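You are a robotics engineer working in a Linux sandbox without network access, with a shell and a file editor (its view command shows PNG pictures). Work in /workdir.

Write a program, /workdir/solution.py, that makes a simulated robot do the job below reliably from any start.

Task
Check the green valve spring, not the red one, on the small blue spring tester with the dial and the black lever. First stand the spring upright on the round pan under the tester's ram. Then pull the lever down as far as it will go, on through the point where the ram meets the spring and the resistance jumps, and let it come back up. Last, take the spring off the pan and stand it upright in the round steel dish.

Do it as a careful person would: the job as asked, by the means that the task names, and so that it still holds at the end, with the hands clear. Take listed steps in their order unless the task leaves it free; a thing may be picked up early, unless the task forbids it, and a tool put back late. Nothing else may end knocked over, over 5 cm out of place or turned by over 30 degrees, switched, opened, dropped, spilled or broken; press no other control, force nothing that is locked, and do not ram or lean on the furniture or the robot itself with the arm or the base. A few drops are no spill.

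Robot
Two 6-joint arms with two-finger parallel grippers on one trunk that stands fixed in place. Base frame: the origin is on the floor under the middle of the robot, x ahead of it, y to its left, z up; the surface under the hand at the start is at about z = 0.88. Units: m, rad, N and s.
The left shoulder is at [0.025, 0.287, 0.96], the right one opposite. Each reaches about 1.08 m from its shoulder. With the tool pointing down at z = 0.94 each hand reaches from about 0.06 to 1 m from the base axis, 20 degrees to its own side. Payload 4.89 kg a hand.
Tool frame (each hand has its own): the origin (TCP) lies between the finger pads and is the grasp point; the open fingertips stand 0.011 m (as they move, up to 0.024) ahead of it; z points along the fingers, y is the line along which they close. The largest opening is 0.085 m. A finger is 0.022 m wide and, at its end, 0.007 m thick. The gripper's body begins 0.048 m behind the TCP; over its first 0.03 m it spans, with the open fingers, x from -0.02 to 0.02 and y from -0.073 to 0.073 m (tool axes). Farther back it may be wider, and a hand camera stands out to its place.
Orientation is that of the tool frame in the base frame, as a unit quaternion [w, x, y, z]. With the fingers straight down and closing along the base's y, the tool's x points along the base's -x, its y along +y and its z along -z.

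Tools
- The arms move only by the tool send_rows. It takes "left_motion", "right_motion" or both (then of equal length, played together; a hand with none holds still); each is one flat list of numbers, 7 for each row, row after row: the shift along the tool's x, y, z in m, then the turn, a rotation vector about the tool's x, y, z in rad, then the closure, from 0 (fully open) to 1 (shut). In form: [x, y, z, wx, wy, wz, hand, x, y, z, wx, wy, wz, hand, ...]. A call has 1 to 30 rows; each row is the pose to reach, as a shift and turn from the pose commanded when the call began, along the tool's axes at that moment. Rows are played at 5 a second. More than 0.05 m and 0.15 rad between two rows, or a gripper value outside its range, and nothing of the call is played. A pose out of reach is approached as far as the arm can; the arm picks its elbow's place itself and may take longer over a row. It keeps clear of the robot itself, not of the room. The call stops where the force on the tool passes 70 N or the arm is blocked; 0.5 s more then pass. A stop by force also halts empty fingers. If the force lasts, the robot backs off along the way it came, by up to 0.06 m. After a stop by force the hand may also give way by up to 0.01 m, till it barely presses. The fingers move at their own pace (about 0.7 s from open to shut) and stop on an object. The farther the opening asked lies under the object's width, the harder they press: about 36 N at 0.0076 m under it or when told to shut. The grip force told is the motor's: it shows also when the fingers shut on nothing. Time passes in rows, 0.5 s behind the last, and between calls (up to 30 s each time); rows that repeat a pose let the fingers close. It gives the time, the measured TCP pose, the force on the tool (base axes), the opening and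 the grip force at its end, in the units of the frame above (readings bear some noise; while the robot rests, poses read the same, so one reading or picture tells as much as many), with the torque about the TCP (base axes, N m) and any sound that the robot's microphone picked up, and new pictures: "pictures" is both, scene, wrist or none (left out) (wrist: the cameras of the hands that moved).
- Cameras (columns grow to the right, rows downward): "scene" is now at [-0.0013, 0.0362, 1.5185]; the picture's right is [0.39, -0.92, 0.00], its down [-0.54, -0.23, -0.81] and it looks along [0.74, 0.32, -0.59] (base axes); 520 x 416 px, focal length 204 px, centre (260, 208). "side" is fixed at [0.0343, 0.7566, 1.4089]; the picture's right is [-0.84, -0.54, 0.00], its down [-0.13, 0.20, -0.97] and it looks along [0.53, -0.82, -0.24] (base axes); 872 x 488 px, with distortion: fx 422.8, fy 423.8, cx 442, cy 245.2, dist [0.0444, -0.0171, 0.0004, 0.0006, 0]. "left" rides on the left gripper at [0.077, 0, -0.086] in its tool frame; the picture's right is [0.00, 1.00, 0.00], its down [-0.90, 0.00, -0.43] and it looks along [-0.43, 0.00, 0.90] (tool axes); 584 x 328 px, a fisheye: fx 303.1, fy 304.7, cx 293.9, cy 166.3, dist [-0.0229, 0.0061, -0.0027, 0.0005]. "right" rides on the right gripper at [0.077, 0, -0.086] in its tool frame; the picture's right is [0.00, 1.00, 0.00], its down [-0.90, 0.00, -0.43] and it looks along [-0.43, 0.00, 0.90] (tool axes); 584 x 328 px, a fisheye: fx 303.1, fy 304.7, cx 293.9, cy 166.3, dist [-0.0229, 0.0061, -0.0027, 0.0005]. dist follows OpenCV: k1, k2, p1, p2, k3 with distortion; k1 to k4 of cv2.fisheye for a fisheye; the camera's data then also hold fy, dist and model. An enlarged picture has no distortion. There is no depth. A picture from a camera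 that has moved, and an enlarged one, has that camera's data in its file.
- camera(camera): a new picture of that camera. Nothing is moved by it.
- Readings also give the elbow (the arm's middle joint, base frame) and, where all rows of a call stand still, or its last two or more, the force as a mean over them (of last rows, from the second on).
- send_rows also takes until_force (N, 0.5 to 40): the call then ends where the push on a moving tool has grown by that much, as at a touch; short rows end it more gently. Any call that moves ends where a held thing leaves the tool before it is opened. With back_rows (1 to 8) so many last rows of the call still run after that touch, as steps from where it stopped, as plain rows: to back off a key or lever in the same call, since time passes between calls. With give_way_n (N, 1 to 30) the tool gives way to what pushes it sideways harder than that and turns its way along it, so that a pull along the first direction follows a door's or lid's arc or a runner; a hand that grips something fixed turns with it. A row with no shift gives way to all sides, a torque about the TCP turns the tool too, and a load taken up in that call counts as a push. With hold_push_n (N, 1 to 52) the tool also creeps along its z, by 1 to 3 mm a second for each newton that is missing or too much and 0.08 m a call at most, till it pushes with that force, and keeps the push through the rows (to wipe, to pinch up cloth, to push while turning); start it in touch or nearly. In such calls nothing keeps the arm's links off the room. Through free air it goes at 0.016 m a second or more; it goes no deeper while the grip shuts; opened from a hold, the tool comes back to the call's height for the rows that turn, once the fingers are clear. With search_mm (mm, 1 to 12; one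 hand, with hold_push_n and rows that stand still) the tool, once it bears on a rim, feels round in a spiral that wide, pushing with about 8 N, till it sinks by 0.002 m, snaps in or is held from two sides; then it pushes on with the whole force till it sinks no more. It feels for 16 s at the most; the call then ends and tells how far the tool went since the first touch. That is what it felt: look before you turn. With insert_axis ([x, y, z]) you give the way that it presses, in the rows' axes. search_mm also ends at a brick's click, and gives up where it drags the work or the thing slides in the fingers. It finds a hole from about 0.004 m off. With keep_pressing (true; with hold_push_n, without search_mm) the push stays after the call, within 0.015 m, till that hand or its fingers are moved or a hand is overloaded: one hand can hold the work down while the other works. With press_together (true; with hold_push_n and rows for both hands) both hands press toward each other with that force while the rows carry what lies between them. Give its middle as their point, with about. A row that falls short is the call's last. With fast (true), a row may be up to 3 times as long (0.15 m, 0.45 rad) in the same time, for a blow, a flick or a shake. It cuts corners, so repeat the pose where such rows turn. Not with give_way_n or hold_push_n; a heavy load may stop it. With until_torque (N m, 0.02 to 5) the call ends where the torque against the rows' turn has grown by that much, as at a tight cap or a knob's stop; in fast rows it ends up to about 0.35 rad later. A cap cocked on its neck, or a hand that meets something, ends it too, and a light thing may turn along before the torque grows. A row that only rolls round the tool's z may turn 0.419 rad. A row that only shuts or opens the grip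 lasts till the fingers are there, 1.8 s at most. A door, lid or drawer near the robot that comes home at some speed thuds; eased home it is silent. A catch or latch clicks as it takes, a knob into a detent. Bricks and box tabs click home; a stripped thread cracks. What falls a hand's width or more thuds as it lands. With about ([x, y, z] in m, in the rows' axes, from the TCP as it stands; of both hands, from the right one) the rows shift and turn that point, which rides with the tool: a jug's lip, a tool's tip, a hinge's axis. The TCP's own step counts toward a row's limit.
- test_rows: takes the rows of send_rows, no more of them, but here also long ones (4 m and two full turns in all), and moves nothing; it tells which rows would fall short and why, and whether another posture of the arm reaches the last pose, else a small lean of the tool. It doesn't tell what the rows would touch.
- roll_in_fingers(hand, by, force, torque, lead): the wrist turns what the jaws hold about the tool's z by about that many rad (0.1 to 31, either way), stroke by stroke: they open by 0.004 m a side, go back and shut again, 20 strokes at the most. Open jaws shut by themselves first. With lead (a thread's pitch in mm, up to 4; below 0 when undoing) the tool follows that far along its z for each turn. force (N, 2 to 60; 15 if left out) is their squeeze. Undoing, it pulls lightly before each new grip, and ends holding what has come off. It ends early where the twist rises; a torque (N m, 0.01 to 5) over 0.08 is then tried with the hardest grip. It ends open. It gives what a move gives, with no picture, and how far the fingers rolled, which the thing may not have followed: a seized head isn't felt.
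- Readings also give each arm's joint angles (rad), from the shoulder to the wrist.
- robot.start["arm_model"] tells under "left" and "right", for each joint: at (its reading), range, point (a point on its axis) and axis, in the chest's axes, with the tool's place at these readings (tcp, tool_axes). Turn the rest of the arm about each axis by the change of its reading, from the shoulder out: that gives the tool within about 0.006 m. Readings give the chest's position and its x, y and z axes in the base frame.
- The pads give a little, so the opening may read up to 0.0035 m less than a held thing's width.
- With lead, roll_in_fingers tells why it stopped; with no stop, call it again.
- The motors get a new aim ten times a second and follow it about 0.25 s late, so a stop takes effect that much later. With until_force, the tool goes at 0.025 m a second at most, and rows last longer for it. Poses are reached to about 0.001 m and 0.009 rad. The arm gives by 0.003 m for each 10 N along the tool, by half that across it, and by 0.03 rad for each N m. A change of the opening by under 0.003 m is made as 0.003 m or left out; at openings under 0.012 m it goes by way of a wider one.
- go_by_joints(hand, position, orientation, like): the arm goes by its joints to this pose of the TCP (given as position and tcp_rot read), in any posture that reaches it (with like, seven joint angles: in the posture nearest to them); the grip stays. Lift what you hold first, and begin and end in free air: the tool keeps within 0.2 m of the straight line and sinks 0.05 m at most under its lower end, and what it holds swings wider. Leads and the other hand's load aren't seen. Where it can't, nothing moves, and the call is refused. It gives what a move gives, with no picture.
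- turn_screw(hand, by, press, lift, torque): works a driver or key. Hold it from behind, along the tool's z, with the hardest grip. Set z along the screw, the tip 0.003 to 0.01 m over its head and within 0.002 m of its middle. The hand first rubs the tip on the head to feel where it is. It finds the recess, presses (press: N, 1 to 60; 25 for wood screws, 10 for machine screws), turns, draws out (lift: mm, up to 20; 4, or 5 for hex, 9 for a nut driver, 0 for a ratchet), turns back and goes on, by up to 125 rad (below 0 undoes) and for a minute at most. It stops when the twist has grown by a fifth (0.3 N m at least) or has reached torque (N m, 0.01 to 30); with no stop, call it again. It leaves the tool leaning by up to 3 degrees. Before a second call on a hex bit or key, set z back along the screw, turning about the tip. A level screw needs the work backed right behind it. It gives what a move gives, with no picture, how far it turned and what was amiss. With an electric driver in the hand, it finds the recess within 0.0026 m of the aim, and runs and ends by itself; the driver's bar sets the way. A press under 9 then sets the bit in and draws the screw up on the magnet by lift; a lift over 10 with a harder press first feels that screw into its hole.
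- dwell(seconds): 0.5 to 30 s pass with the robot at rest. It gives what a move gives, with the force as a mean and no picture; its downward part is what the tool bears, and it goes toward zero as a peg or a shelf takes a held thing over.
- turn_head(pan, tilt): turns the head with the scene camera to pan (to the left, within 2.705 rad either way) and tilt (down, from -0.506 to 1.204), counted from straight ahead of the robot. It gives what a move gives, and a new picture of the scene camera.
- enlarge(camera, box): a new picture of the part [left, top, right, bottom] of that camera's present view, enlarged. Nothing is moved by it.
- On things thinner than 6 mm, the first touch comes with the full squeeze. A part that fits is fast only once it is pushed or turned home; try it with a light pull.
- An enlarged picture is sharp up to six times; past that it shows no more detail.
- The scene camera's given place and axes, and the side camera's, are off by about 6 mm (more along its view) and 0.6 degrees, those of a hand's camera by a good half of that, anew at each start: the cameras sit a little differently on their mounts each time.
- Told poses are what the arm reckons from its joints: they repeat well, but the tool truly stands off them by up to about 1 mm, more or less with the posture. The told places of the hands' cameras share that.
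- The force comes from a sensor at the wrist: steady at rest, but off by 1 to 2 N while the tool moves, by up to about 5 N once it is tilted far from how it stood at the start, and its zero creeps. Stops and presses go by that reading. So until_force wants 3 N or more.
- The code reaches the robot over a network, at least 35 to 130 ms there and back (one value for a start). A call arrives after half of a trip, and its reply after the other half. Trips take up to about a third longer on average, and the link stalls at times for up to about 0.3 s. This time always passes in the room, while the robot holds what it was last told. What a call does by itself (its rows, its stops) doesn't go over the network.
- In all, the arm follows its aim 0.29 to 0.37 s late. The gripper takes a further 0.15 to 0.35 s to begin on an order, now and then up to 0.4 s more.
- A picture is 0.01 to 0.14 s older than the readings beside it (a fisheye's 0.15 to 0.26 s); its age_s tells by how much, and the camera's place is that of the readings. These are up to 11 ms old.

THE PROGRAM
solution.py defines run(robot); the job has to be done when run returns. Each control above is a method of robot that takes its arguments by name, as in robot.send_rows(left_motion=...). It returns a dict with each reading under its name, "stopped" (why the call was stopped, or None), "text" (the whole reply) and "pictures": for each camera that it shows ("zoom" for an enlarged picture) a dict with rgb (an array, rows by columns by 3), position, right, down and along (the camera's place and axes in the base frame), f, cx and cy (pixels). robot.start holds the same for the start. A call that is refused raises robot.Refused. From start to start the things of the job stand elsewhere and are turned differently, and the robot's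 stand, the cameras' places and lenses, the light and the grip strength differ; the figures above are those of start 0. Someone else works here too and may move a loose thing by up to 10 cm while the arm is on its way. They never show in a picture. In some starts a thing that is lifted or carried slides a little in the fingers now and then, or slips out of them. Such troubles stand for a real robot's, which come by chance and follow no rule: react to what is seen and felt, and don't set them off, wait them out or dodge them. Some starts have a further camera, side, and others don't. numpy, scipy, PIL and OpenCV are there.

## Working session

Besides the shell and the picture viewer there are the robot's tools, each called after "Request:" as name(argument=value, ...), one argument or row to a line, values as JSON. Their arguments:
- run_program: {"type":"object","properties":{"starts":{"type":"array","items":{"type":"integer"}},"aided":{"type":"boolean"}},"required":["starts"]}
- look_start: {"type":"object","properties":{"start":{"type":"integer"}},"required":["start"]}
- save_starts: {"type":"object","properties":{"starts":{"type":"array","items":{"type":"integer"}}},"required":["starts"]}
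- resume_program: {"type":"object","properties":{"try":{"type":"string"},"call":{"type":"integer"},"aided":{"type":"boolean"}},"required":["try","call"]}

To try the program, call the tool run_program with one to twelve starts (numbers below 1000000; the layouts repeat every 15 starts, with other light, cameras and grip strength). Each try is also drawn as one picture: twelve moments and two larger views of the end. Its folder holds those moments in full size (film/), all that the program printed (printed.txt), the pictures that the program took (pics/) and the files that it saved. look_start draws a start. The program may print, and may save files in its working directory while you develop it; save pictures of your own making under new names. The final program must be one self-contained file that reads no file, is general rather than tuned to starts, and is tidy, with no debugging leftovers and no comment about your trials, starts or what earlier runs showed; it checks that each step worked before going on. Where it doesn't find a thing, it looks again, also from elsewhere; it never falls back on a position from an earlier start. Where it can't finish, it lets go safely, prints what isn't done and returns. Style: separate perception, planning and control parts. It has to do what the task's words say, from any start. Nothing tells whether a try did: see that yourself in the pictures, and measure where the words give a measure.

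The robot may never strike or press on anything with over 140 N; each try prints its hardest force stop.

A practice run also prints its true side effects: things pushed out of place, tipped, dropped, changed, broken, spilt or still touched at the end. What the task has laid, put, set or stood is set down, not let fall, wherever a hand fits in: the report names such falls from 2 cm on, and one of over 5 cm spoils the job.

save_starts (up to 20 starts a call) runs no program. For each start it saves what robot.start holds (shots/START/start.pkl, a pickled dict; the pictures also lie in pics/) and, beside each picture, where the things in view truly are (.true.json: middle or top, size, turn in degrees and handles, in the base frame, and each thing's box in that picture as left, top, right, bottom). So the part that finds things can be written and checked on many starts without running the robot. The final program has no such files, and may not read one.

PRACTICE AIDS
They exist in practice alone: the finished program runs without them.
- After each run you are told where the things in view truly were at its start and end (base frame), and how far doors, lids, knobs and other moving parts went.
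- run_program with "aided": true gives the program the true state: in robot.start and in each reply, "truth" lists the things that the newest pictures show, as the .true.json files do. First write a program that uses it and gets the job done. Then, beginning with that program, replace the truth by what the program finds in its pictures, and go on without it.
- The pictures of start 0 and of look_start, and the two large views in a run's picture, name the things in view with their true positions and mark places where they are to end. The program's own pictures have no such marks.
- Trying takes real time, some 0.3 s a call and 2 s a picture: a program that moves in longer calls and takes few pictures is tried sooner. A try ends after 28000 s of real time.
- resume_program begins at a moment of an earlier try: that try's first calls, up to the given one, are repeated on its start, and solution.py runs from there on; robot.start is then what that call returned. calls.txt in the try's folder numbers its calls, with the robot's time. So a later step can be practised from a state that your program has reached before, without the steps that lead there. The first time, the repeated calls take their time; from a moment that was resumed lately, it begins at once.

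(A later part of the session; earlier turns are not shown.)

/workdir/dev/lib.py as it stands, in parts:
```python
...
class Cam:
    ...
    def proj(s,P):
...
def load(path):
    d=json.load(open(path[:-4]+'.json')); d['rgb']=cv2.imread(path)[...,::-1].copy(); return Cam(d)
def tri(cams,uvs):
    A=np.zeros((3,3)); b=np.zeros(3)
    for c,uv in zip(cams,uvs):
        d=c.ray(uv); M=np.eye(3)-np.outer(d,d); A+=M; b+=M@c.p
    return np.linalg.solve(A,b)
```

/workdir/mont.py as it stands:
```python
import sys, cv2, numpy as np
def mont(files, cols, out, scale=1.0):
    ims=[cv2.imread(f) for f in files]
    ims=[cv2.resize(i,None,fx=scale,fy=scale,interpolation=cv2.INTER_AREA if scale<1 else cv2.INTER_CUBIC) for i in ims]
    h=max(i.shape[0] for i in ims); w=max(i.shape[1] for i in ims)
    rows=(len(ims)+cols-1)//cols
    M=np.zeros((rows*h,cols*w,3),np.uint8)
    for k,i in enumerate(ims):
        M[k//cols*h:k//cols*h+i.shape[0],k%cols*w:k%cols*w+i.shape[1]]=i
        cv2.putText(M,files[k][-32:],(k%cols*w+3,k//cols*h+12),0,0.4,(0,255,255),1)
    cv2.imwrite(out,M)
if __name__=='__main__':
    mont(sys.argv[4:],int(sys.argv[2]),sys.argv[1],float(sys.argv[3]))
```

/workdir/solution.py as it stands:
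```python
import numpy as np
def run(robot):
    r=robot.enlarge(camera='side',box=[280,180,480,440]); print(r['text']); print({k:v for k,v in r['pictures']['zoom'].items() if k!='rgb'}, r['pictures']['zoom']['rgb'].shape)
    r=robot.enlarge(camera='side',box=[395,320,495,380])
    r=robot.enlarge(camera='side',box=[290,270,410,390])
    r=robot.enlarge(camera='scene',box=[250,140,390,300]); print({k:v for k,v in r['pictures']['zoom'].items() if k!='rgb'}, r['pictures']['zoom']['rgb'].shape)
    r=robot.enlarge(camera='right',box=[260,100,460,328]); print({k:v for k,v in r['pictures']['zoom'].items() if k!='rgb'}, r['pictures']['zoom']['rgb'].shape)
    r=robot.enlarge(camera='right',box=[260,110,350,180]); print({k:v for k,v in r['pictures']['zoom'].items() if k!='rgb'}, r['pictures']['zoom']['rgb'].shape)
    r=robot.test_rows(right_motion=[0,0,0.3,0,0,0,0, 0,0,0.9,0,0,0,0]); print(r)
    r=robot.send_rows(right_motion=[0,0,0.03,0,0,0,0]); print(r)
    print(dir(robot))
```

View /workdir/v/a.png

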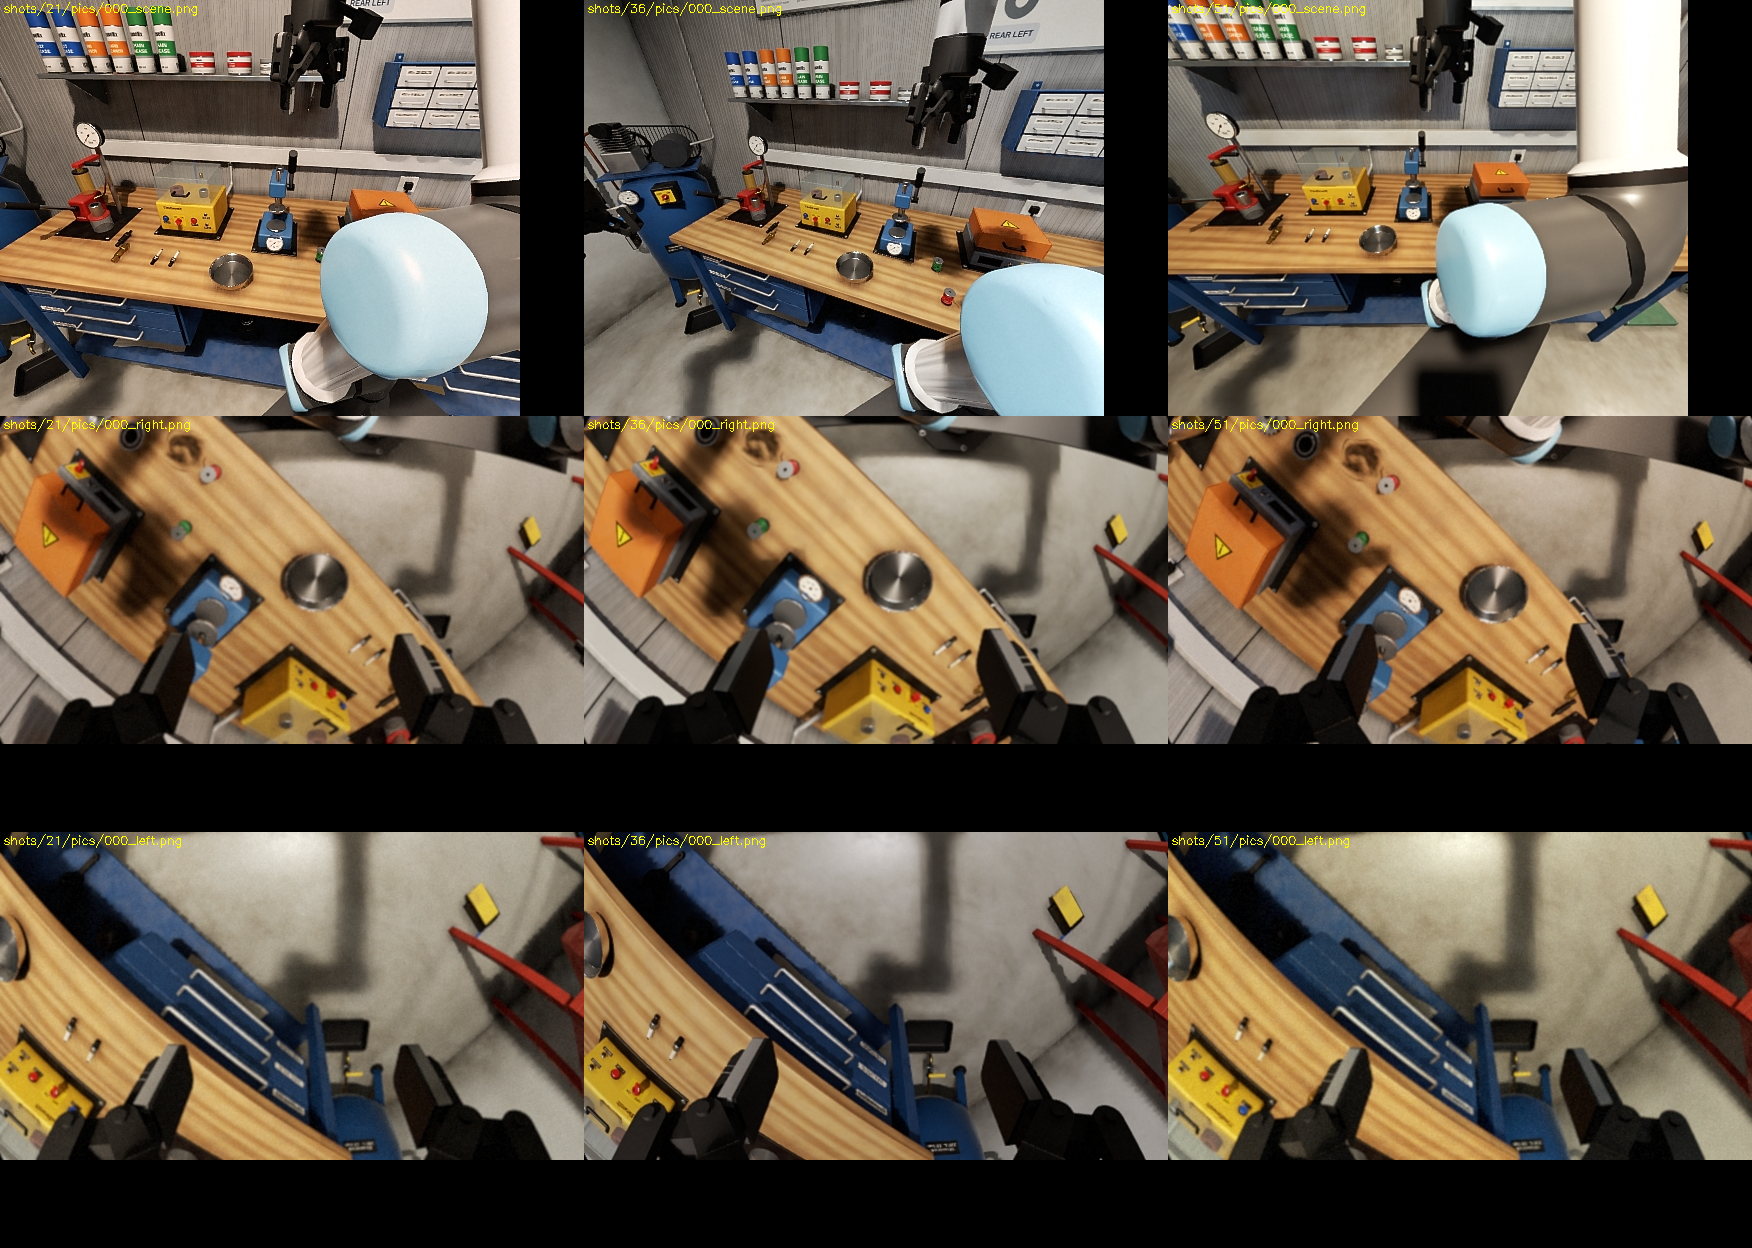

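```bash
cd /workdir; cat > dev/kin.py <<'E'
import numpy as np
from scipy.spatial.transform import Rotation
UP=np.array([0.,0.,1.])
def unit(v):
    v=np.asarray(v,float); return v/np.linalg.norm(v,axis=-1,keepdims=True)
def cross(a,b):
    return np.array([a[1]*b[2]-a[2]*b[1],a[2]*b[0]-a[0]*b[2],a[0]*b[1]-a[1]*b[0]])
def turn(axis,angle):
    x,y,z=axis; K=np.array([[0,-z,y],[z,0,-x],[-y,x,0]])
    return np.eye(3)+np.sin(angle)*K+(1-np.cos(angle))*K@K
def angle_about(axis,a,b):
    return np.arctan2(axis@cross(a,b),a@b-(axis@a)*(axis@b))
def wrap(a): return (a+np.pi)%(2*np.pi)-np.pi
def tool_axes(azimuth,pitch):
    "camera on top; pitch below the horizontal"
    f=np.array([np.cos(azimuth),np.sin(azimuth),0.])
    z=np.cos(pitch)*f-np.sin(pitch)*UP; x=np.sin(pitch)*f+np.cos(pitch)*UP
    return np.column_stack([x,cross(z,x),z])
class Kin:
    J=[0,1,3,4,5,6]
    def __init__(s,model,chest,chest_axes):
        C=np.array(chest_axes,float).T; chest=np.array(chest,float)
        s.at=np.array(model['at'])[s.J]; s.range=np.array(model['range'])[s.J]
        s.p=np.array(model['point'])[s.J]@C.T+chest; s.w=unit(np.array(model['axis'])[s.J]@C.T)
        s.tcp=C@model['tcp']+chest; s.R=Rotation.from_matrix(C@np.array(model['tool_axes']).T).as_matrix()
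        s.wrist=s.p[4]+s.w[4]*((s.p[5]-s.p[4])@s.w[4])
    def fk(s,q):
        R=np.eye(3); t=np.zeros(3); pts=[]; axes=[]
        for p,w,a in zip(s.p,s.w,q-s.at):
            pts.append(R@p+t); axes.append(R@w)
            Q=turn(w,a); t=t+R@(p-Q@p); R=R@Q
        return R@s.tcp+t,R@s.R,np.array(pts),np.array(axes)
    def ik(s,pos,R):
        out=[]; w=s.w; p=s.p; D=R@s.R.T; W=pos+D@(s.wrist-s.tcp)
        def solve(axis,a,b,d):
            k=(axis@a)*(axis@b); A=a@b-k; B=axis@cross(a,b); n=np.hypot(A,B)
            if abs(d-k)>n: return []
            return [np.arctan2(B,A)+g*np.arccos((d-k)/n) for g in (1,-1)]
        for a1 in solve(w[0],w[1],W-p[0],w[1]@(s.wrist-p[0])):
            R1=turn(w[0],a1); D1=R1.T@D; W1=p[0]+R1.T@(W-p[0])
            for a5 in solve(w[4],w[5],w[1],w[1]@D1@w[5]):
                R5=turn(w[4],a5); tot=angle_about(w[1],R5@w[5],D1@w[5]); R4=turn(w[1],tot)
                a6=angle_about(w[5],w[4],R5.T@R4.T@D1@w[4])
                P=W1-R4@(s.wrist-p[3])-p[1]; u=p[2]-p[1]; v=p[3]-p[2]
                for a3 in solve(w[2],v,u,(P@P-u@u-v@v)/2):
                    a2=angle_about(w[1],u+turn(w[2],a3)@v,P)
                    a4=(tot-a2-a3*(w[1]@w[2]))*(w[1]@w[3])
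                    q=s.at+[a1,a2,a3,a4,a5,a6]; mid=s.range.mean(1); q=mid+wrap(q-mid)
                    if np.all(q>s.range[:,0]) and np.all(q<s.range[:,1]): out.append(q)
        return out
E
cat > dev/k1.py <<'E'
from kin import *; import pickle
np.set_printoptions(precision=3,suppress=True,linewidth=150)
d=pickle.load(open('../shots/0/start.pkl','rb'))
for h in ('right','left'):
    k=Kin(d['arm_model'][h],d['chest position'],d['chest axes'])
    print(h,k.ik(k.tcp,k.R))
    for pos,az,pt in [((0.705,0.1,0.995),0,20),((0.755,-0.15,0.995),0,20),((0.58,-0.05,0.91),0,20),((0.47,0.06,0.91),0,20),((0.47,0.06,0.91),40,20),((0.58,-0.05,0.91),0,90),((0.627,0.054,1.262),0,80),((0.57,0.054,1.075),0,10),((0.5,-0.1,1.25),0,45),((0.569,-0.569,0.995),-45,20),((0.3,-0.5,0.91),-45,20)]:
        R=tool_axes(np.radians(az),np.radians(pt))
        print(pos,az,pt)
        for q in k.ik(np.array(pos),R):
            f=k.fk(q); print('    ',q,'err %.4f'%np.linalg.norm(f[0]-pos),'elbow',f[2][2],'w1',f[2][3])
E
cd dev; python3 k1.py
```

```text
right [array([0.498, 0.211, 0.46 , 0.671, 1.571, 0.498]), array([-2.043, -0.652,  0.46 ,  2.949, -1.57 ,  1.099])]
(0.705, 0.1, 0.995) 0 20
     [ 0.692  0.835  1.453  3.418  2.214 -2.865] err 0.0001 elbow [ 0.298 -0.214  1.245] w1 [ 0.526 -0.025  0.987]
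     [ 0.692  0.825  0.951 -0.236 -2.214  0.276] err 0.0000 elbow [ 0.296 -0.215  1.248] w1 [0.592 0.029 1.168]
(0.755, -0.15, 0.995) 0 20
     [ 0.273  0.644  1.863  3.716  1.827 -3.046] err 0.0001 elbow [ 0.304 -0.344  1.3  ] w1 [ 0.528 -0.282  0.984]
     [ 0.273  0.495  1.504  0.067 -1.827  0.095] err 0.0000 elbow [ 0.252 -0.359  1.334] w1 [ 0.596 -0.263  1.171]
(0.58, -0.05, 0.91) 0 20
     [ 0.614  0.742  2.077  3.971  2.143 -2.905] err 0.0001 elbow [ 0.291 -0.249  1.273] w1 [ 0.393 -0.177  0.901]
     [ 0.614  0.475  1.801  0.286 -2.142  0.236] err 0.0000 elbow [ 0.215 -0.302  1.338] w1 [ 0.459 -0.13   1.084]
(0.47, 0.06, 0.91) 0 20
     [ 0.943  0.756  1.989  3.761  2.435 -2.701] err 0.0001 elbow [ 0.225 -0.18   1.269] w1 [ 0.315 -0.057  0.908]
     [ 0.943  0.587  1.63   0.091 -2.435  0.441] err 0.0000 elbow [ 0.193 -0.225  1.314] w1 [0.376 0.028 1.078]
(0.47, 0.06, 0.91) 40 20
     [ 0.622  0.337  2.01   0.426 -1.499 -0.026] err 0.0000 elbow [ 0.17  -0.332  1.361] w1 [ 0.398 -0.169  1.087]
(0.58, -0.05, 0.91) 0 90
     [ 0.407  0.443  1.64   2.083  1.571 -2.735] err 0.0001 elbow [ 0.225 -0.341  1.344] w1 [ 0.538 -0.206  1.152]
(0.627, 0.054, 1.262) 0 80
     [ 0.544  0.621  0.474  1.244  1.661 -2.605] err 0.0001 elbow [ 0.268 -0.286  1.306] w1 [ 0.566 -0.106  1.485]
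     [-2.216 -1.058  0.448  2.426 -1.432 -2.224] err 0.0001 elbow [ 0.289 -0.128  1.169] w1 [0.424 0.051 1.49 ]
(0.57, 0.054, 1.075) 0 10
     [ 0.803  0.603  1.8    3.725  2.358 -2.964] err 0.0001 elbow [ 0.223 -0.242  1.31 ] w1 [ 0.406 -0.052  1.02 ]
     [ 0.803  0.448  1.459  0.087 -2.358  0.178] err 0.0000 elbow [ 0.183 -0.283  1.343] w1 [ 0.44  -0.017  1.214]
(0.5, -0.1, 1.25) 0 45
     [ 0.546 -0.169  1.798  2.337  1.947 -2.736] err 0.0001 elbow [-0.005 -0.451  1.379] w1 [ 0.33  -0.248  1.356]
     [-1.943 -1.306  1.101 -0.554  0.852  1.066] err 0.0000 elbow [ 0.216 -0.041  1.072] w1 [0.245 0.034 1.455]
     [-1.943 -1.445  1.755  3.103 -0.852 -2.076] err 0.0001 elbow [ 0.22  -0.03   1.014] w1 [ 0.176 -0.141  1.387]
(0.569, -0.569, 0.995) -45 20
     [-0.361  0.376  2.432  3.999  1.968 -2.988] err 0.0001 elbow [ 0.209 -0.469  1.355] w1 [ 0.329 -0.514  0.985]
     [-0.361  0.07   2.076  0.196 -1.968  0.153] err 0.0000 elbow [ 0.09  -0.424  1.384] w1 [ 0.398 -0.54   1.171]
(0.3, -0.5, 0.91) -45 20
left [array([-2.069, -0.666,  0.798,  3.274, -1.575,  1.076]), array([ 0.258, -0.098,  0.796,  0.696,  1.568,  0.262])]
(0.705, 0.1, 0.995) 0 20
     [ 0.396  0.621  1.911  3.726  1.942 -2.999] err 0.0000 elbow [0.285 0.318 1.306] w1 [0.493 0.231 0.985]
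     [ 0.396  0.467  1.548  0.069 -1.942  0.142] err 0.0000 elbow [0.234 0.34  1.34 ] w1 [0.56  0.203 1.171]
(0.755, -0.15, 0.995) 0 20
     [-2.075 -1.455  0.273  4.176  0.604  0.555] err 0.0000 elbow [0.27  0.054 1.009] w1 [ 0.445 -0.264  1.158]
     [ 0.701  0.974  1.166  3.267  2.222 -2.86 ] err 0.0000 elbow [0.324 0.188 1.199] w1 [ 0.577 -0.025  0.987]
     [ 0.701  1.086  0.46  -0.469 -2.222  0.281] err 0.0000 elbow [0.343 0.172 1.158] w1 [ 0.642 -0.081  1.168]
(0.58, -0.05, 0.91) 0 20
     [ 0.769  0.818  1.842  3.761  2.284 -2.821] err 0.0000 elbow [0.278 0.199 1.251] w1 [0.408 0.073 0.903]
     [ 0.769  0.646  1.512  0.119 -2.284  0.32 ] err 0.0000 elbow [0.239 0.237 1.299] w1 [0.473 0.01  1.082]
(0.47, 0.06, 0.91) 0 20
     [ 0.763  0.684  2.286  4.074  2.278 -2.825] err 0.0000 elbow [0.249 0.229 1.29 ] w1 [0.298 0.183 0.903]
     [ 0.763  0.355  1.999  0.316 -2.278  0.316] err 0.0000 elbow [0.162 0.313 1.359] w1 [0.363 0.121 1.082]
(0.47, 0.06, 0.91) 40 20
     [ 0.893  0.549  1.996  2.49   2.792 -1.512] err 0.0000 elbow [0.194 0.243 1.323] w1 [0.332 0.071 0.998]
     [ 0.893  0.894  1.333 -0.97  -2.792  1.63 ] err 0.0000 elbow [0.263 0.158 1.226] w1 [ 0.457 -0.084  0.987]
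(0.58, -0.05, 0.91) 0 90
     [ 0.542  0.577  1.426  2.003  1.571 -2.599] err 0.0000 elbow [0.255 0.294 1.316] w1 [0.56  0.11  1.152]
     [ 0.542  1.215  0.244  4.6   -1.571  0.543] err 0.0000 elbow [0.398 0.208 1.108] w1 [0.731 0.007 1.152]
(0.627, 0.054, 1.262) 0 80
     [-2.322 -1.187  0.843  2.678 -1.444 -2.329] err 0.0000 elbow [0.334 0.137 1.119] w1 [0.424 0.04  1.488]
     [ 0.398  0.378  0.857  1.396  1.638 -2.749] err 0.0000 elbow [0.202 0.353 1.355] w1 [0.543 0.209 1.484]
(0.57, 0.054, 1.075) 0 10
     [ 0.634  0.462  2.069  3.887  2.194 -3.015] err 0.0000 elbow [0.209 0.302 1.341] w1 [0.39  0.169 1.019]
     [ 0.634  0.234  1.754  0.202 -2.194  0.127] err 0.0000 elbow [0.135 0.356 1.374] w1 [0.424 0.144 1.215]
(0.5, -0.1, 1.25) 0 45
     [-1.817 -1.456  1.328  2.775 -0.815 -1.912] err 0.0000 elbow [0.17  0.012 1.009] w1 [ 0.182 -0.037  1.397]
     [ 0.863  0.223  1.368  2.168  2.138 -2.451] err 0.0000 elbow [0.116 0.344 1.375] w1 [0.371 0.046 1.367]
(0.569, -0.569, 0.995) -45 20
(0.3, -0.5, 0.91) -45 20
     [-1.498 -1.557  0.282  3.945  0.78   0.377] err 0.0000 elbow [ 0.036 -0.004  0.966] w1 [ 0.009 -0.378  1.08 ]
     [ 1.29   1.172  1.009  3.358  2.043 -2.955] err 0.0000 elbow [0.162 0.042 1.125] w1 [ 0.251 -0.267  0.9  ]
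     [ 1.29   1.216  0.413 -0.336 -2.043  0.187] err 0.0000 elbow [0.164 0.035 1.108] w1 [ 0.272 -0.341  1.085]
```

```bash
cd /workdir; cat > dev/ctl.py <<'E'
class Hand:
    def __init__(s,robot,name):
        s.robot=robot; s.name=name; s.last=robot.start; s.closure=0.
        st=robot.start
        s.kin=Kin(st['arm_model'][name],st['chest position'],st['chest axes']) if 'arm_model' in st else None
    def get(s,k): return np.array(s.last[s.name+'_'+k],float)
    @property
    def pos(s): return s.get('position')
    @property
    def R(s): return Rotation.from_quat(np.roll(s.get('tcp_rot'),-1)).as_matrix()
    @property
    def q(s): return s.get('joint angles')[Kin.J]
    def play(s,poses,closure=None,**kw):
        if closure is not None: s.closure=closure
        for i in range(0,len(poses),30):
            p0,R0=s.pos,s.R; rows=[]
            for p,R in poses[i:i+30]:
                rows+=[*(R0.T@(p-p0)),*Rotation.from_matrix(R0.T@R).as_rotvec(),s.closure]
            s.last=s.robot.send_rows(**{s.name+'_motion':[float(x) for x in rows]},**kw)
            if s.last['stopped']: print('STOP',s.last['stopped']); break
        return s.last
    def move(s,p,R=None,step=0.04,**kw):
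        p0,R0=s.pos,s.R; p=np.array(p,float); R=R0 if R is None else R
        rv=Rotation.from_matrix(R0.T@R).as_rotvec()
        n=max(1,int(np.ceil(max(np.linalg.norm(p-p0)/step,np.linalg.norm(rv)/0.12))))
        return s.play([(p0+(p-p0)*t,R0@Rotation.from_rotvec(rv*t).as_matrix()) for t in np.arange(1,n+1)/n],**kw)
    def joints(s,p,R,like):
        s.last=s.robot.go_by_joints(hand=s.name,position=[float(x) for x in p],orientation=[float(x) for x in np.roll(Rotation.from_matrix(R).as_quat(),1)],like=[float(x) for x in np.insert(like,2,0)])
        return s.last
    def show(s,tag=''):
        print(tag,'t',s.last['clock'],'pos',s.pos,'q',s.q,'F',s.get('ft_force'),'T',s.get('torque'),'w',s.get('gripper_width'),s.get('finger_force'),s.last['stopped'])
E
cat > dev/x1.py <<'E'
def run(robot):
    np.set_printoptions(precision=4,suppress=True,linewidth=150)
    L=Hand(robot,'left'); H=Hand(robot,'right'); r=np.radians
    L.move([0.3,0.55,1.35]); L.show()
    robot.turn_head(pan=-0.2,tilt=0.1)
    p=np.array([0.5,-0.15,1.2]); R=tool_axes(0,r(30))
    q=[q for q in H.kin.ik(p,R) if q[4]<0 and q[0]>-1][0]; print(q)
    print(H.joints(p,R,q)['text']); H.show()
    robot.turn_head(pan=-0.2,tilt=0.6)
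    robot.camera(camera='side')
    pan=np.array([0.705,0.1,0.965])
    for az,pt,d,dz in [(0,20,0.2,0.08),(0,10,0.14,0.03),(30,15,0.16,0.05),(60,15,0.2,0.1),(-30,15,0.18,0.08),(0,0,0.22,0.17)]:
        R=tool_axes(r(az),r(pt))
        H.move(pan+UP*dz-R[:,2]*d,R); H.show()
        robot.dwell(seconds=0.5)
        robot.camera(camera='right')
        robot.enlarge(camera='right',box=[130,0,458,328])
        if az==0 and pt==20:
            robot.enlarge(camera='side',box=[300,170,620,400])
            robot.turn_head(pan=0.1,tilt=0.7)
            robot.enlarge(camera='scene',box=[190,140,330,280])
E
cat dev/kin.py dev/ctl.py dev/x1.py > solution.py
```

```text
(no output)
```

Request:
run_program(
  starts=[0],
  aided=true,
)

```text
start 0: the program ran to its end; ended at 33 s after 32 calls; force stops 0; side effects: spring tester lever was not taken as far as it goes; picture: runs/004_start0/film.png
truly, at the start (base frame, m): valve spring middle [0.58, -0.05, 0.897], turned -159.0 degrees; spring tester pan top [0.705, 0.1, 0.965], turned -90.0 degrees; spring tester lever middle [0.646, 0.054, 1.235], turned to -0.0 degrees (shut 0.0, open 75.0); parts dish top [0.548, 0.186, 0.894], turned 57.0 degrees
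truly, at the end (base frame, m): valve spring middle [0.58, -0.05, 0.897], turned -159.0 degrees; spring tester pan top [0.705, 0.1, 0.965], turned -90.0 degrees; spring tester lever middle [0.646, 0.054, 1.235], turned to -0.0 degrees (shut 0.0, open 75.0); parts dish top [0.548, 0.186, 0.894], turned 57.0 degrees; spring tester ram middle [0.705, 0.1, 1.09], slid to 0.0 (shut 0.0, open 0.04); steel parts dish middle [0.548, 0.186, 0.901], turned 57.0 degrees; first spring retainer middle [0.58, -0.05, 0.923], slid to -0.0 (shut 0.0, open 0.016); second spring retainer middle [0.503, -0.11, 0.923], slid to -0.0 (shut 0.0, open 0.016); valve spring middle [0.503, -0.11, 0.897], turned -90.0 degrees; spark test button middle [0.695, 0.445, 0.955], slid to -0.0 (shut 0.0, open 0.004); spare spark plug middle [0.541, 0.47, 0.888], turned -90.0 degrees
truly, parts that move: spring tester lever turns from 0 (shut) to 75 (open) degrees: -0 at the start, -0 to -0 on the way, -0 at the end; second spring retainer slides from 0 (shut) to 16 (open) mm: -0 at the start, -0 to -0 on the way, -0 at the end; first spring retainer slides from 0 (shut) to 16 (open) mm: -0 at the start, -0 to -0 on the way, -0 at the end; spring tester ram slides from 0 (shut) to 40 (open) mm: 0 at the start, 0 to 0 on the way, 0 at the end; bearing heater lid turns from 0 (shut) to 100 (open) degrees: -0 at the start, -0 to -0 on the way, -0 at the end; bearing heater switch turns from 0 (shut) to 90 (open) degrees: 0 at the start, 0 to 0 on the way, 0 at the end; spark test button slides from 0 (shut) to 4 (open) mm: -0 at the start, -0 to -0 on the way, -0 at the end; spark plug tester switch turns from 0 (shut) to 90 (open) degrees: 0 at the start, 0 to 0 on the way, 0 at the end
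 t 2.6 pos [0.2998 0.5492 1.3499] q [-1.014 -0.412  1.314  0.899  1.566 -1.011] F [-0.1  0.2 -0.9] T [-0.01 -0.02  0.  ] w 0.0851 0.0 None
[ 0.4773 -0.0196  1.5398 -0.627  -1.9796  0.2529]
clock: 9.0
left_position: [0.2997, 0.5498, 1.3498]
left_tcp_rot: [0.001, -0.002, 1.0, -0.002]
left_ft_force: [-0.4, 0.2, -0.5]
left_torque: [-0.02, -0.05, 0.0]
left_gripper_width: 0.0851
left_finger_force: 0.0
left_joint angles: [-1.014, -0.412, 0.0, 1.316, 0.901, 1.567, -1.009]
left_elbow: [-0.024, 0.2721, 1.3491]
right_position: [0.4999, -0.1499, 1.1998]
right_tcp_rot: [0.0, 0.866, 0.0, 0.5]
right_ft_force: [0.3, 1.9, -1.9]
right_torque: [-0.13, -0.24, -0.19]
right_gripper_width: 0.0851
right_finger_force: 0.0
right_joint angles: [0.476, -0.019, 0.0, 1.539, -0.628, -1.981, 0.253]
right_elbow: [0.0499, -0.418, 1.3849]
chest position: [0.0001, -0.0, 0.9601]
chest axes: [[1.0, 0.0, 0.0], [0.0, 1.0, 0.0], [0.0, 0.0, 1.0]]
head pan, tilt: [-0.199, 0.099]
 t 9.0 pos [ 0.4999 -0.1499  1.1998] q [ 0.476 -0.019  1.539 -0.628 -1.981  0.253] F [ 0.3  1.9 -1.9] T [-0.13 -0.24 -0.19] w 0.0851 0.0 None
 t 12.6 pos [0.5168 0.1    1.1132] q [ 0.918  0.532  1.152 -0.433 -2.417  0.424] F [-0.6  2.1 -2.9] T [-0.09 -0.46 -0.19] w 0.0851 0.0 None
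 t 16.6 pos [0.5677 0.1004 1.0198] q [ 0.86   0.586  1.395  0.148 -2.409  0.199] F [-0.9  1.4 -3.1] T [-0.03 -0.49 -0.11] w 0.0851 0.1 None
 t 19.9 pos [0.5711 0.0231 1.0569] q [ 0.51   0.227  1.758  0.15  -1.555 -0.005] F [ 0.1  2.2 -2.5] T [ 0.04 -0.34 -0.2 ] w 0.0851 0.2 None
 t 22.9 pos [ 0.6082 -0.0672  1.1161] q [ 0.038  0.246  1.592 -0.202 -0.618 -0.394] F [-0.5  2.  -2.4] T [ 0.09 -0.2  -0.16] w 0.0851 0.1 None
 t 27.6 pos [0.5604 0.1551 1.0955] q [ 0.976  1.115  0.246 -0.995 -2.768  0.756] F [-0.7  0.8 -3.1] T [-0.12 -0.46 -0.01] w 0.0851 0.0 None
 t 31.4 pos [0.4854 0.1019 1.1349] q [ 0.988  0.394  1.482  0.307 -2.562  0.   ] F [-0.4  1.7 -3.6] T [ 0.01 -0.54 -0.14] w 0.0851 0.0 None
```

```bash
cd /workdir; ls runs/004_start0/pics/*.png | xargs -n1 basename | tr '\n' ' '; python3 mont.py v/a.png 3 1 $(ls runs/004_start0/pics/*_zoom.png)
```

```text
000_left.png 000_right.png 000_scene.png 000_side.png 002_scene.png 004_scene.png 005_side.png 008_right.png 009_zoom.png 010_zoom.png 011_scene.png 012_zoom.png 015_right.png 016_zoom.png 020_right.png 021_zoom.png 024_right.png 025_zoom.png 029_right.png 030_zoom.png 033_right.png 034_zoom.png 
```

View /workdir/runs/004_start0/film.png

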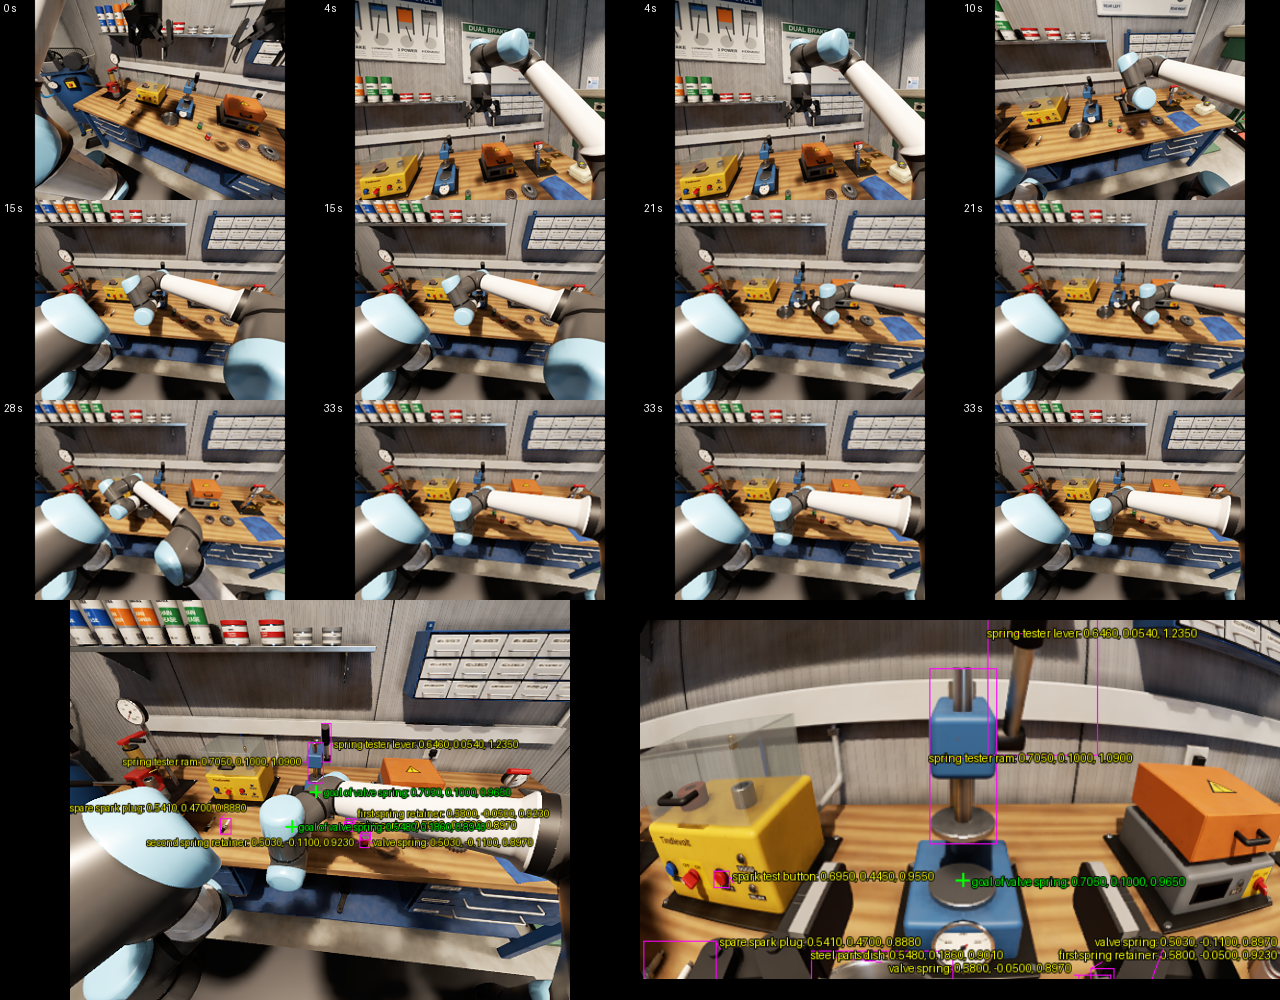

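View /workdir/v/a.png

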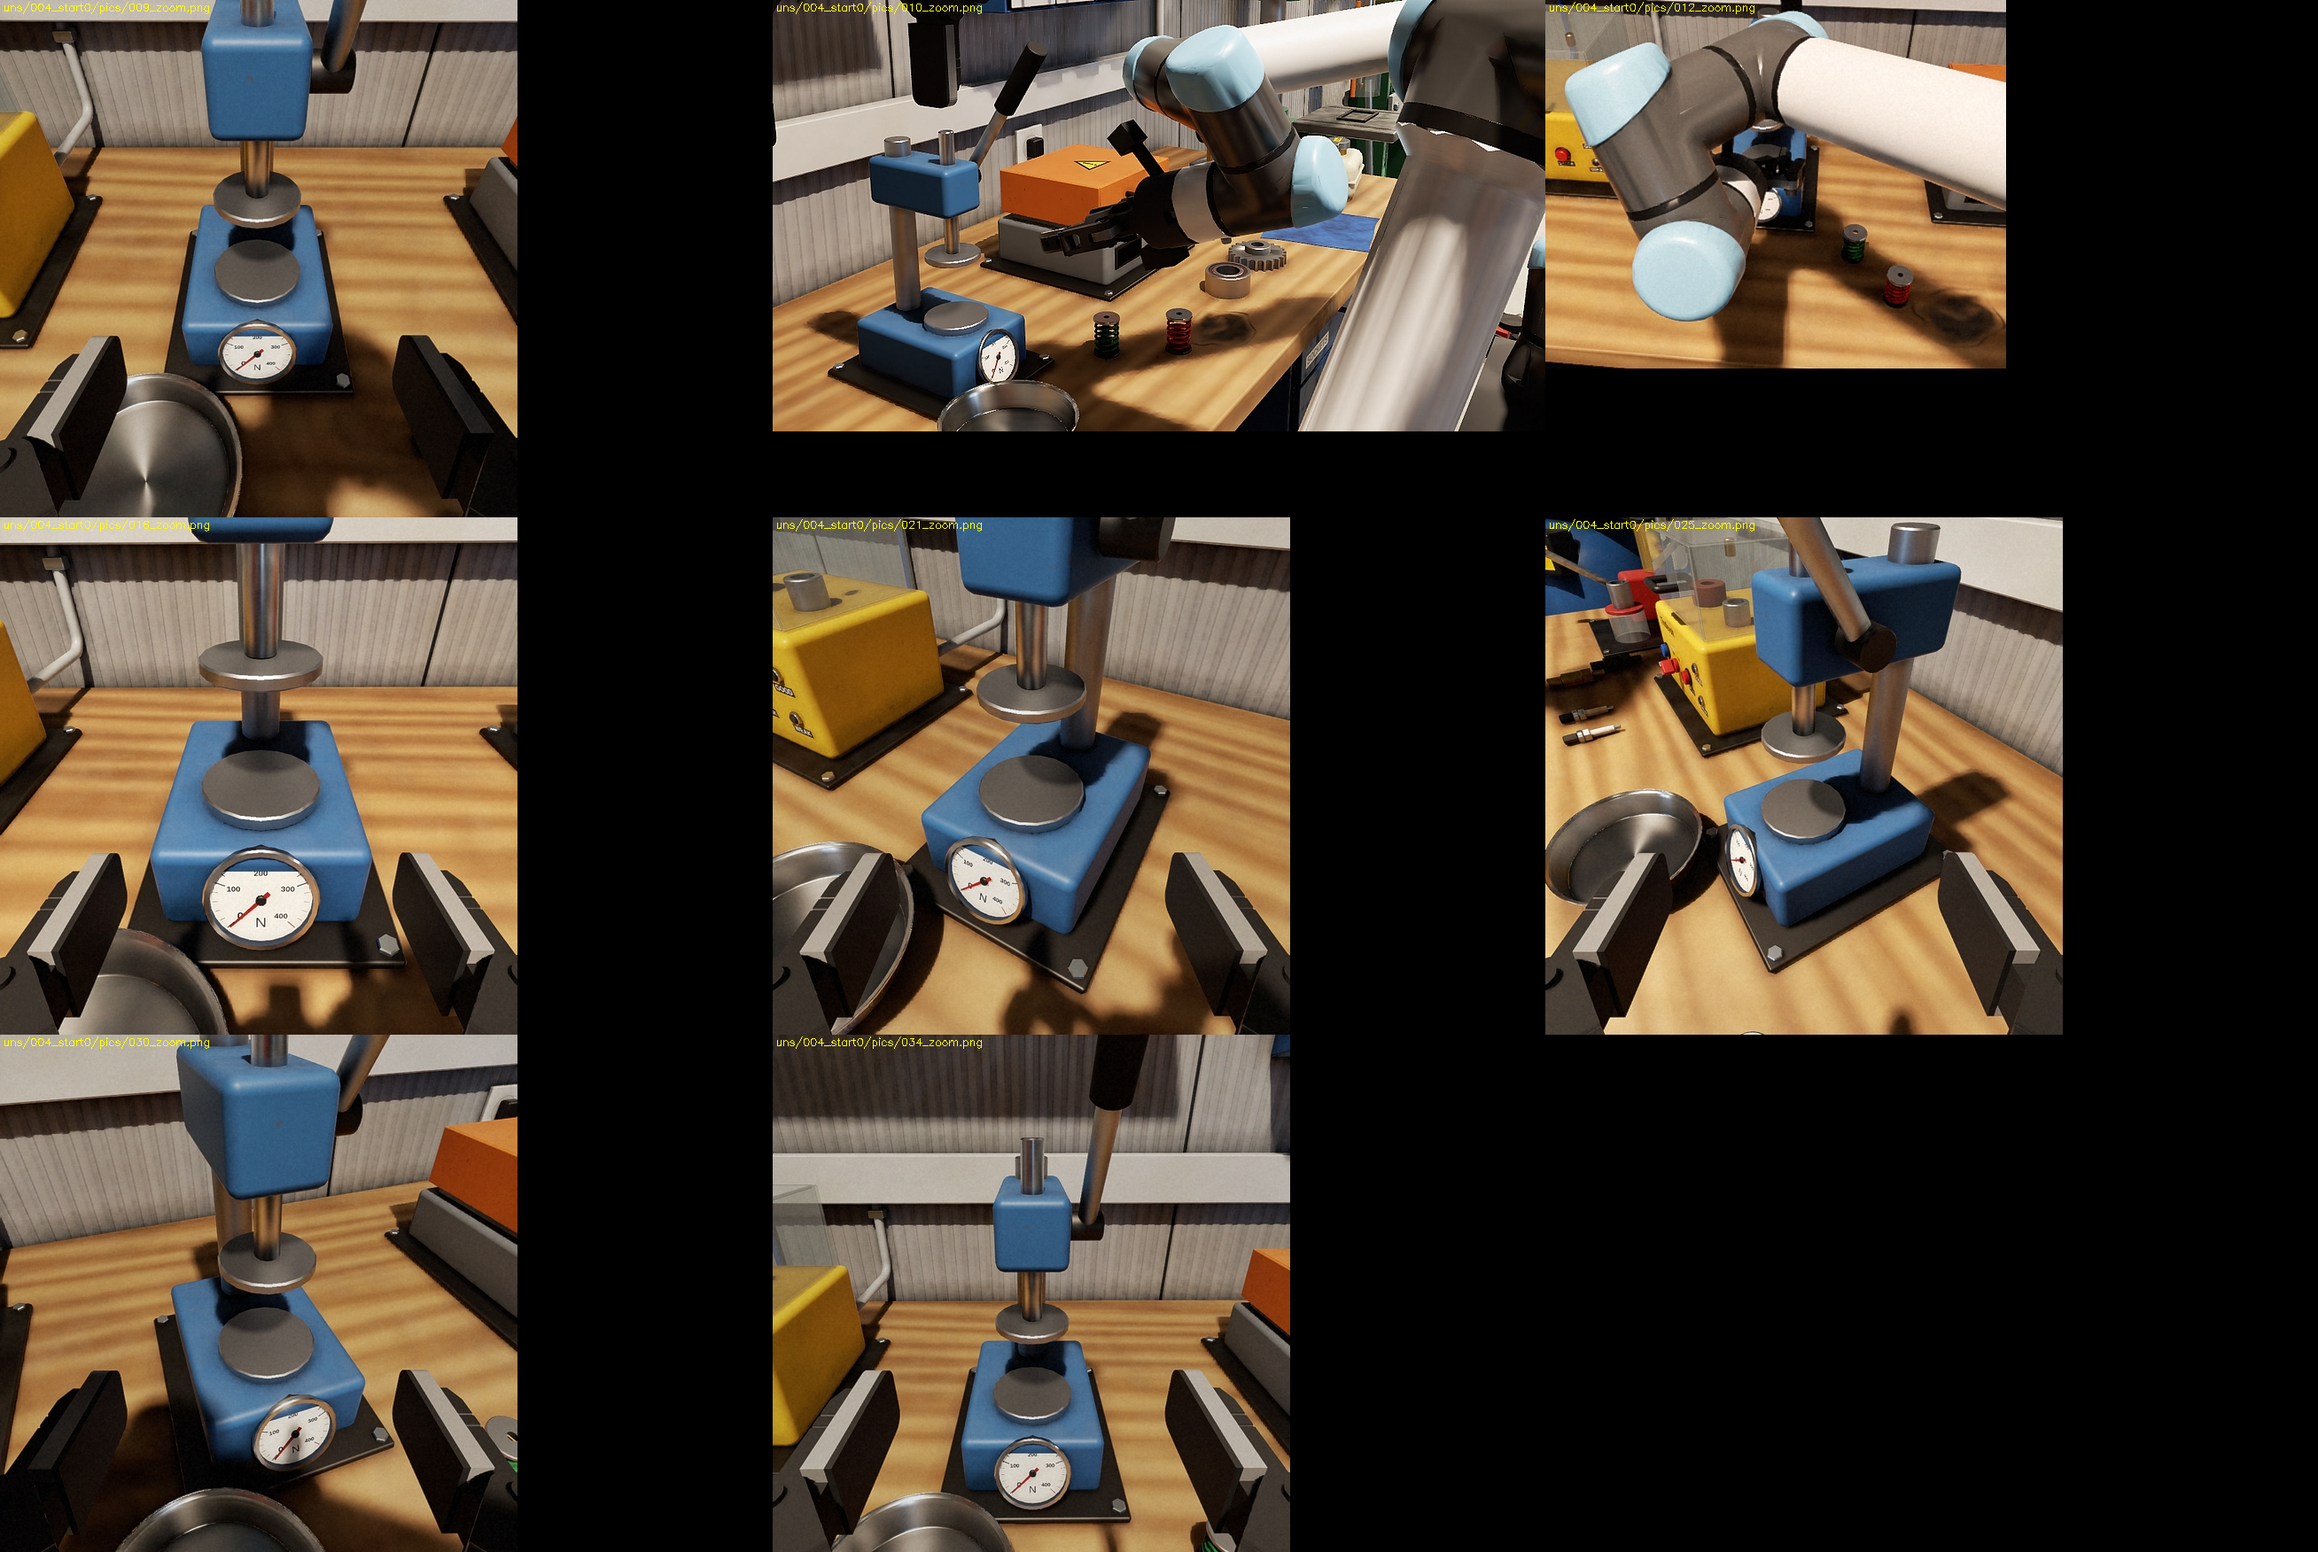

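```bash
cd /workdir; cat > dev/m2.py <<'E'
from lib import *
np.set_printoptions(precision=4,suppress=True)
R='../runs/004_start0/pics/'
k=2616/2342
C={n:load(R+n+'_zoom.png') for n in ('009','016','021','025','030','034')}
off={'009':(0,0),'016':(0,584),'021':(872,584),'025':(1744,584),'030':(0,1168),'034':(872,1168)}
O=np.array([0.705,0.1,0.88])
def T(name,**kw):
    cs=[C[n[1:]] for n in kw]; uv=[np.array(v)*k-off[n[1:]] for n,v in kw.items()]
    P=tri(cs,uv); print(name,P-O,[np.round(np.linalg.norm(c.proj(P)-u),1) for c,u in zip(cs,uv)])
T('pan',c009=(260,273),c016=(264,791),c021=(1042,794),c025=(1822,815),c030=(268,1353),c034=(1043,1406))
T('dial',c009=(260,358),c016=(264,910),c021=(995,890),c030=(298,1449),c034=(1043,1489))
T('plateFR',c009=(357,394),c016=(410,970),c021=(1097,998),c025=(1790,980),c030=(398,1459),c034=(1143,1533))
T('boltFR',c009=(347,383),c016=(392,953),c021=(1089,977),c025=(1793,962),c030=(384,1448),c034=(1131,1520))
T('boltBR',c009=(324,234),c021=(1173,797),c034=(1101,1385))
T('baseTopFR',c009=(334,328),c016=(372,864),c021=(1084,894),c025=(1795,891),c030=(364,1396),c034=(1111,1457))
T('baseTopBR',c009=(317,209),c016=(332,730),c021=(1161,757),c025=(1952,820),c034=(1092,1357))
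T('baseBotFR',c009=(329,366),c016=(362,930),c021=(1080,942),c025=(1806,935),c034=(1108,1504))
T('headTopFR',c009=(309,32),c025=(1808,602),c030=(338,1098),c034=(1079,1210))
T('headBotFR',c009=(306,138),c021=(1074,610),c025=(1813,690),c030=(330,1196),c034=(1077,1282))
T('ramfoot top',c009=(260,195),c016=(263,662),c021=(1042,692),c025=(1822,738),c030=(270,1269),c034=(1042,1332))
T('hub end',c009=(354,72),c021=(1160,535),c025=(1897,657),c034=(1112,1239))
E
cd dev; python3 m2.py; python3 -c "
import cv2
i=cv2.imread('../runs/004_start0/pics/010_zoom.png')[110:330,270:600]
i=(255*(i/255.)**0.5).astype('uint8')
cv2.imwrite('../v/a.png',cv2.resize(i,None,fx=2.5,fy=2.5,interpolation=cv2.INTER_CUBIC))"
```

```text
pan [-0.0005  0.0007  0.0792] [np.float64(1.3), np.float64(0.9), np.float64(2.2), np.float64(0.3), np.float64(0.8), np.float64(0.7)]
dial [-0.0682  0.0005  0.0402] [np.float64(0.2), np.float64(0.7), np.float64(0.8), np.float64(0.8), np.float64(0.5)]
plateFR [-0.0838 -0.0897  0.0018] [np.float64(0.8), np.float64(1.5), np.float64(1.8), np.float64(0.3), np.float64(3.0), np.float64(0.4)]
boltFR [-0.0757 -0.0801  0.008 ] [np.float64(0.3), np.float64(0.4), np.float64(0.4), np.float64(0.3), np.float64(0.7), np.float64(0.3)]
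boltBR [ 0.1273 -0.0815  0.0137] [np.float64(1.5), np.float64(2.0), np.float64(2.5)]
baseTopFR [-0.059  -0.0601  0.0708] [np.float64(2.4), np.float64(2.3), np.float64(5.9), np.float64(4.4), np.float64(3.9), np.float64(1.4)]
baseTopBR [ 0.1064 -0.063   0.0717] [np.float64(1.7), np.float64(0.9), np.float64(0.9), np.float64(2.5), np.float64(1.8)]
baseBotFR [-0.0562 -0.0642  0.006 ] [np.float64(2.4), np.float64(4.0), np.float64(1.5), np.float64(3.2), np.float64(2.5)]
headTopFR [-0.0239 -0.0248  0.2769] [np.float64(10.3), np.float64(2.5), np.float64(13.9), np.float64(3.6)]
headBotFR [-0.0227 -0.0274  0.2229] [np.float64(1.2), np.float64(4.1), np.float64(3.4), np.float64(2.0), np.float64(1.7)]
ramfoot top [-0.0009  0.0008  0.1655] [np.float64(0.3), np.float64(1.5), np.float64(1.3), np.float64(0.9), np.float64(1.6), np.float64(1.4)]
hub end [ 0.0126 -0.0574  0.2492] [np.float64(3.5), np.float64(11.2), np.float64(4.6), np.float64(2.2)]
```

View /workdir/v/a.png

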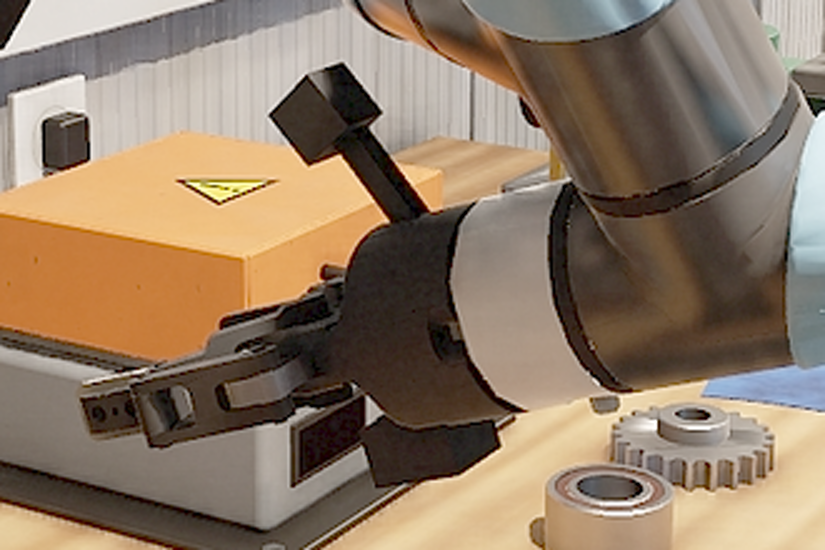

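```bash
cd /workdir; cat > dev/x2.py <<'E'
def run(robot):
    import pickle
    np.set_printoptions(precision=4,suppress=True,linewidth=150)
    L=Hand(robot,'left'); H=Hand(robot,'right'); r=np.radians
    L.move([0.35,0.45,1.35]); L.show()
    robot.turn_head(pan=0,tilt=0.0)
    out=[]
    for az,cl in ((-90,0),(180,0),(180,0.35),(180,0.6),(-90,0.6)):
        H.move([0.42,0,1.42],tool_axes(r(az),r(90)),closure=cl); H.move([0.42,0,1.42]); H.show()
        z=robot.enlarge(camera='scene',box=[180,140,340,290])['pictures']['zoom']
        out.append((z,H.pos,H.R,H.get('gripper_width')))
    pickle.dump(out,open('hand.pkl','wb'))
E
cat dev/kin.py dev/ctl.py dev/x2.py > solution.py
```

```text
(no output)
```

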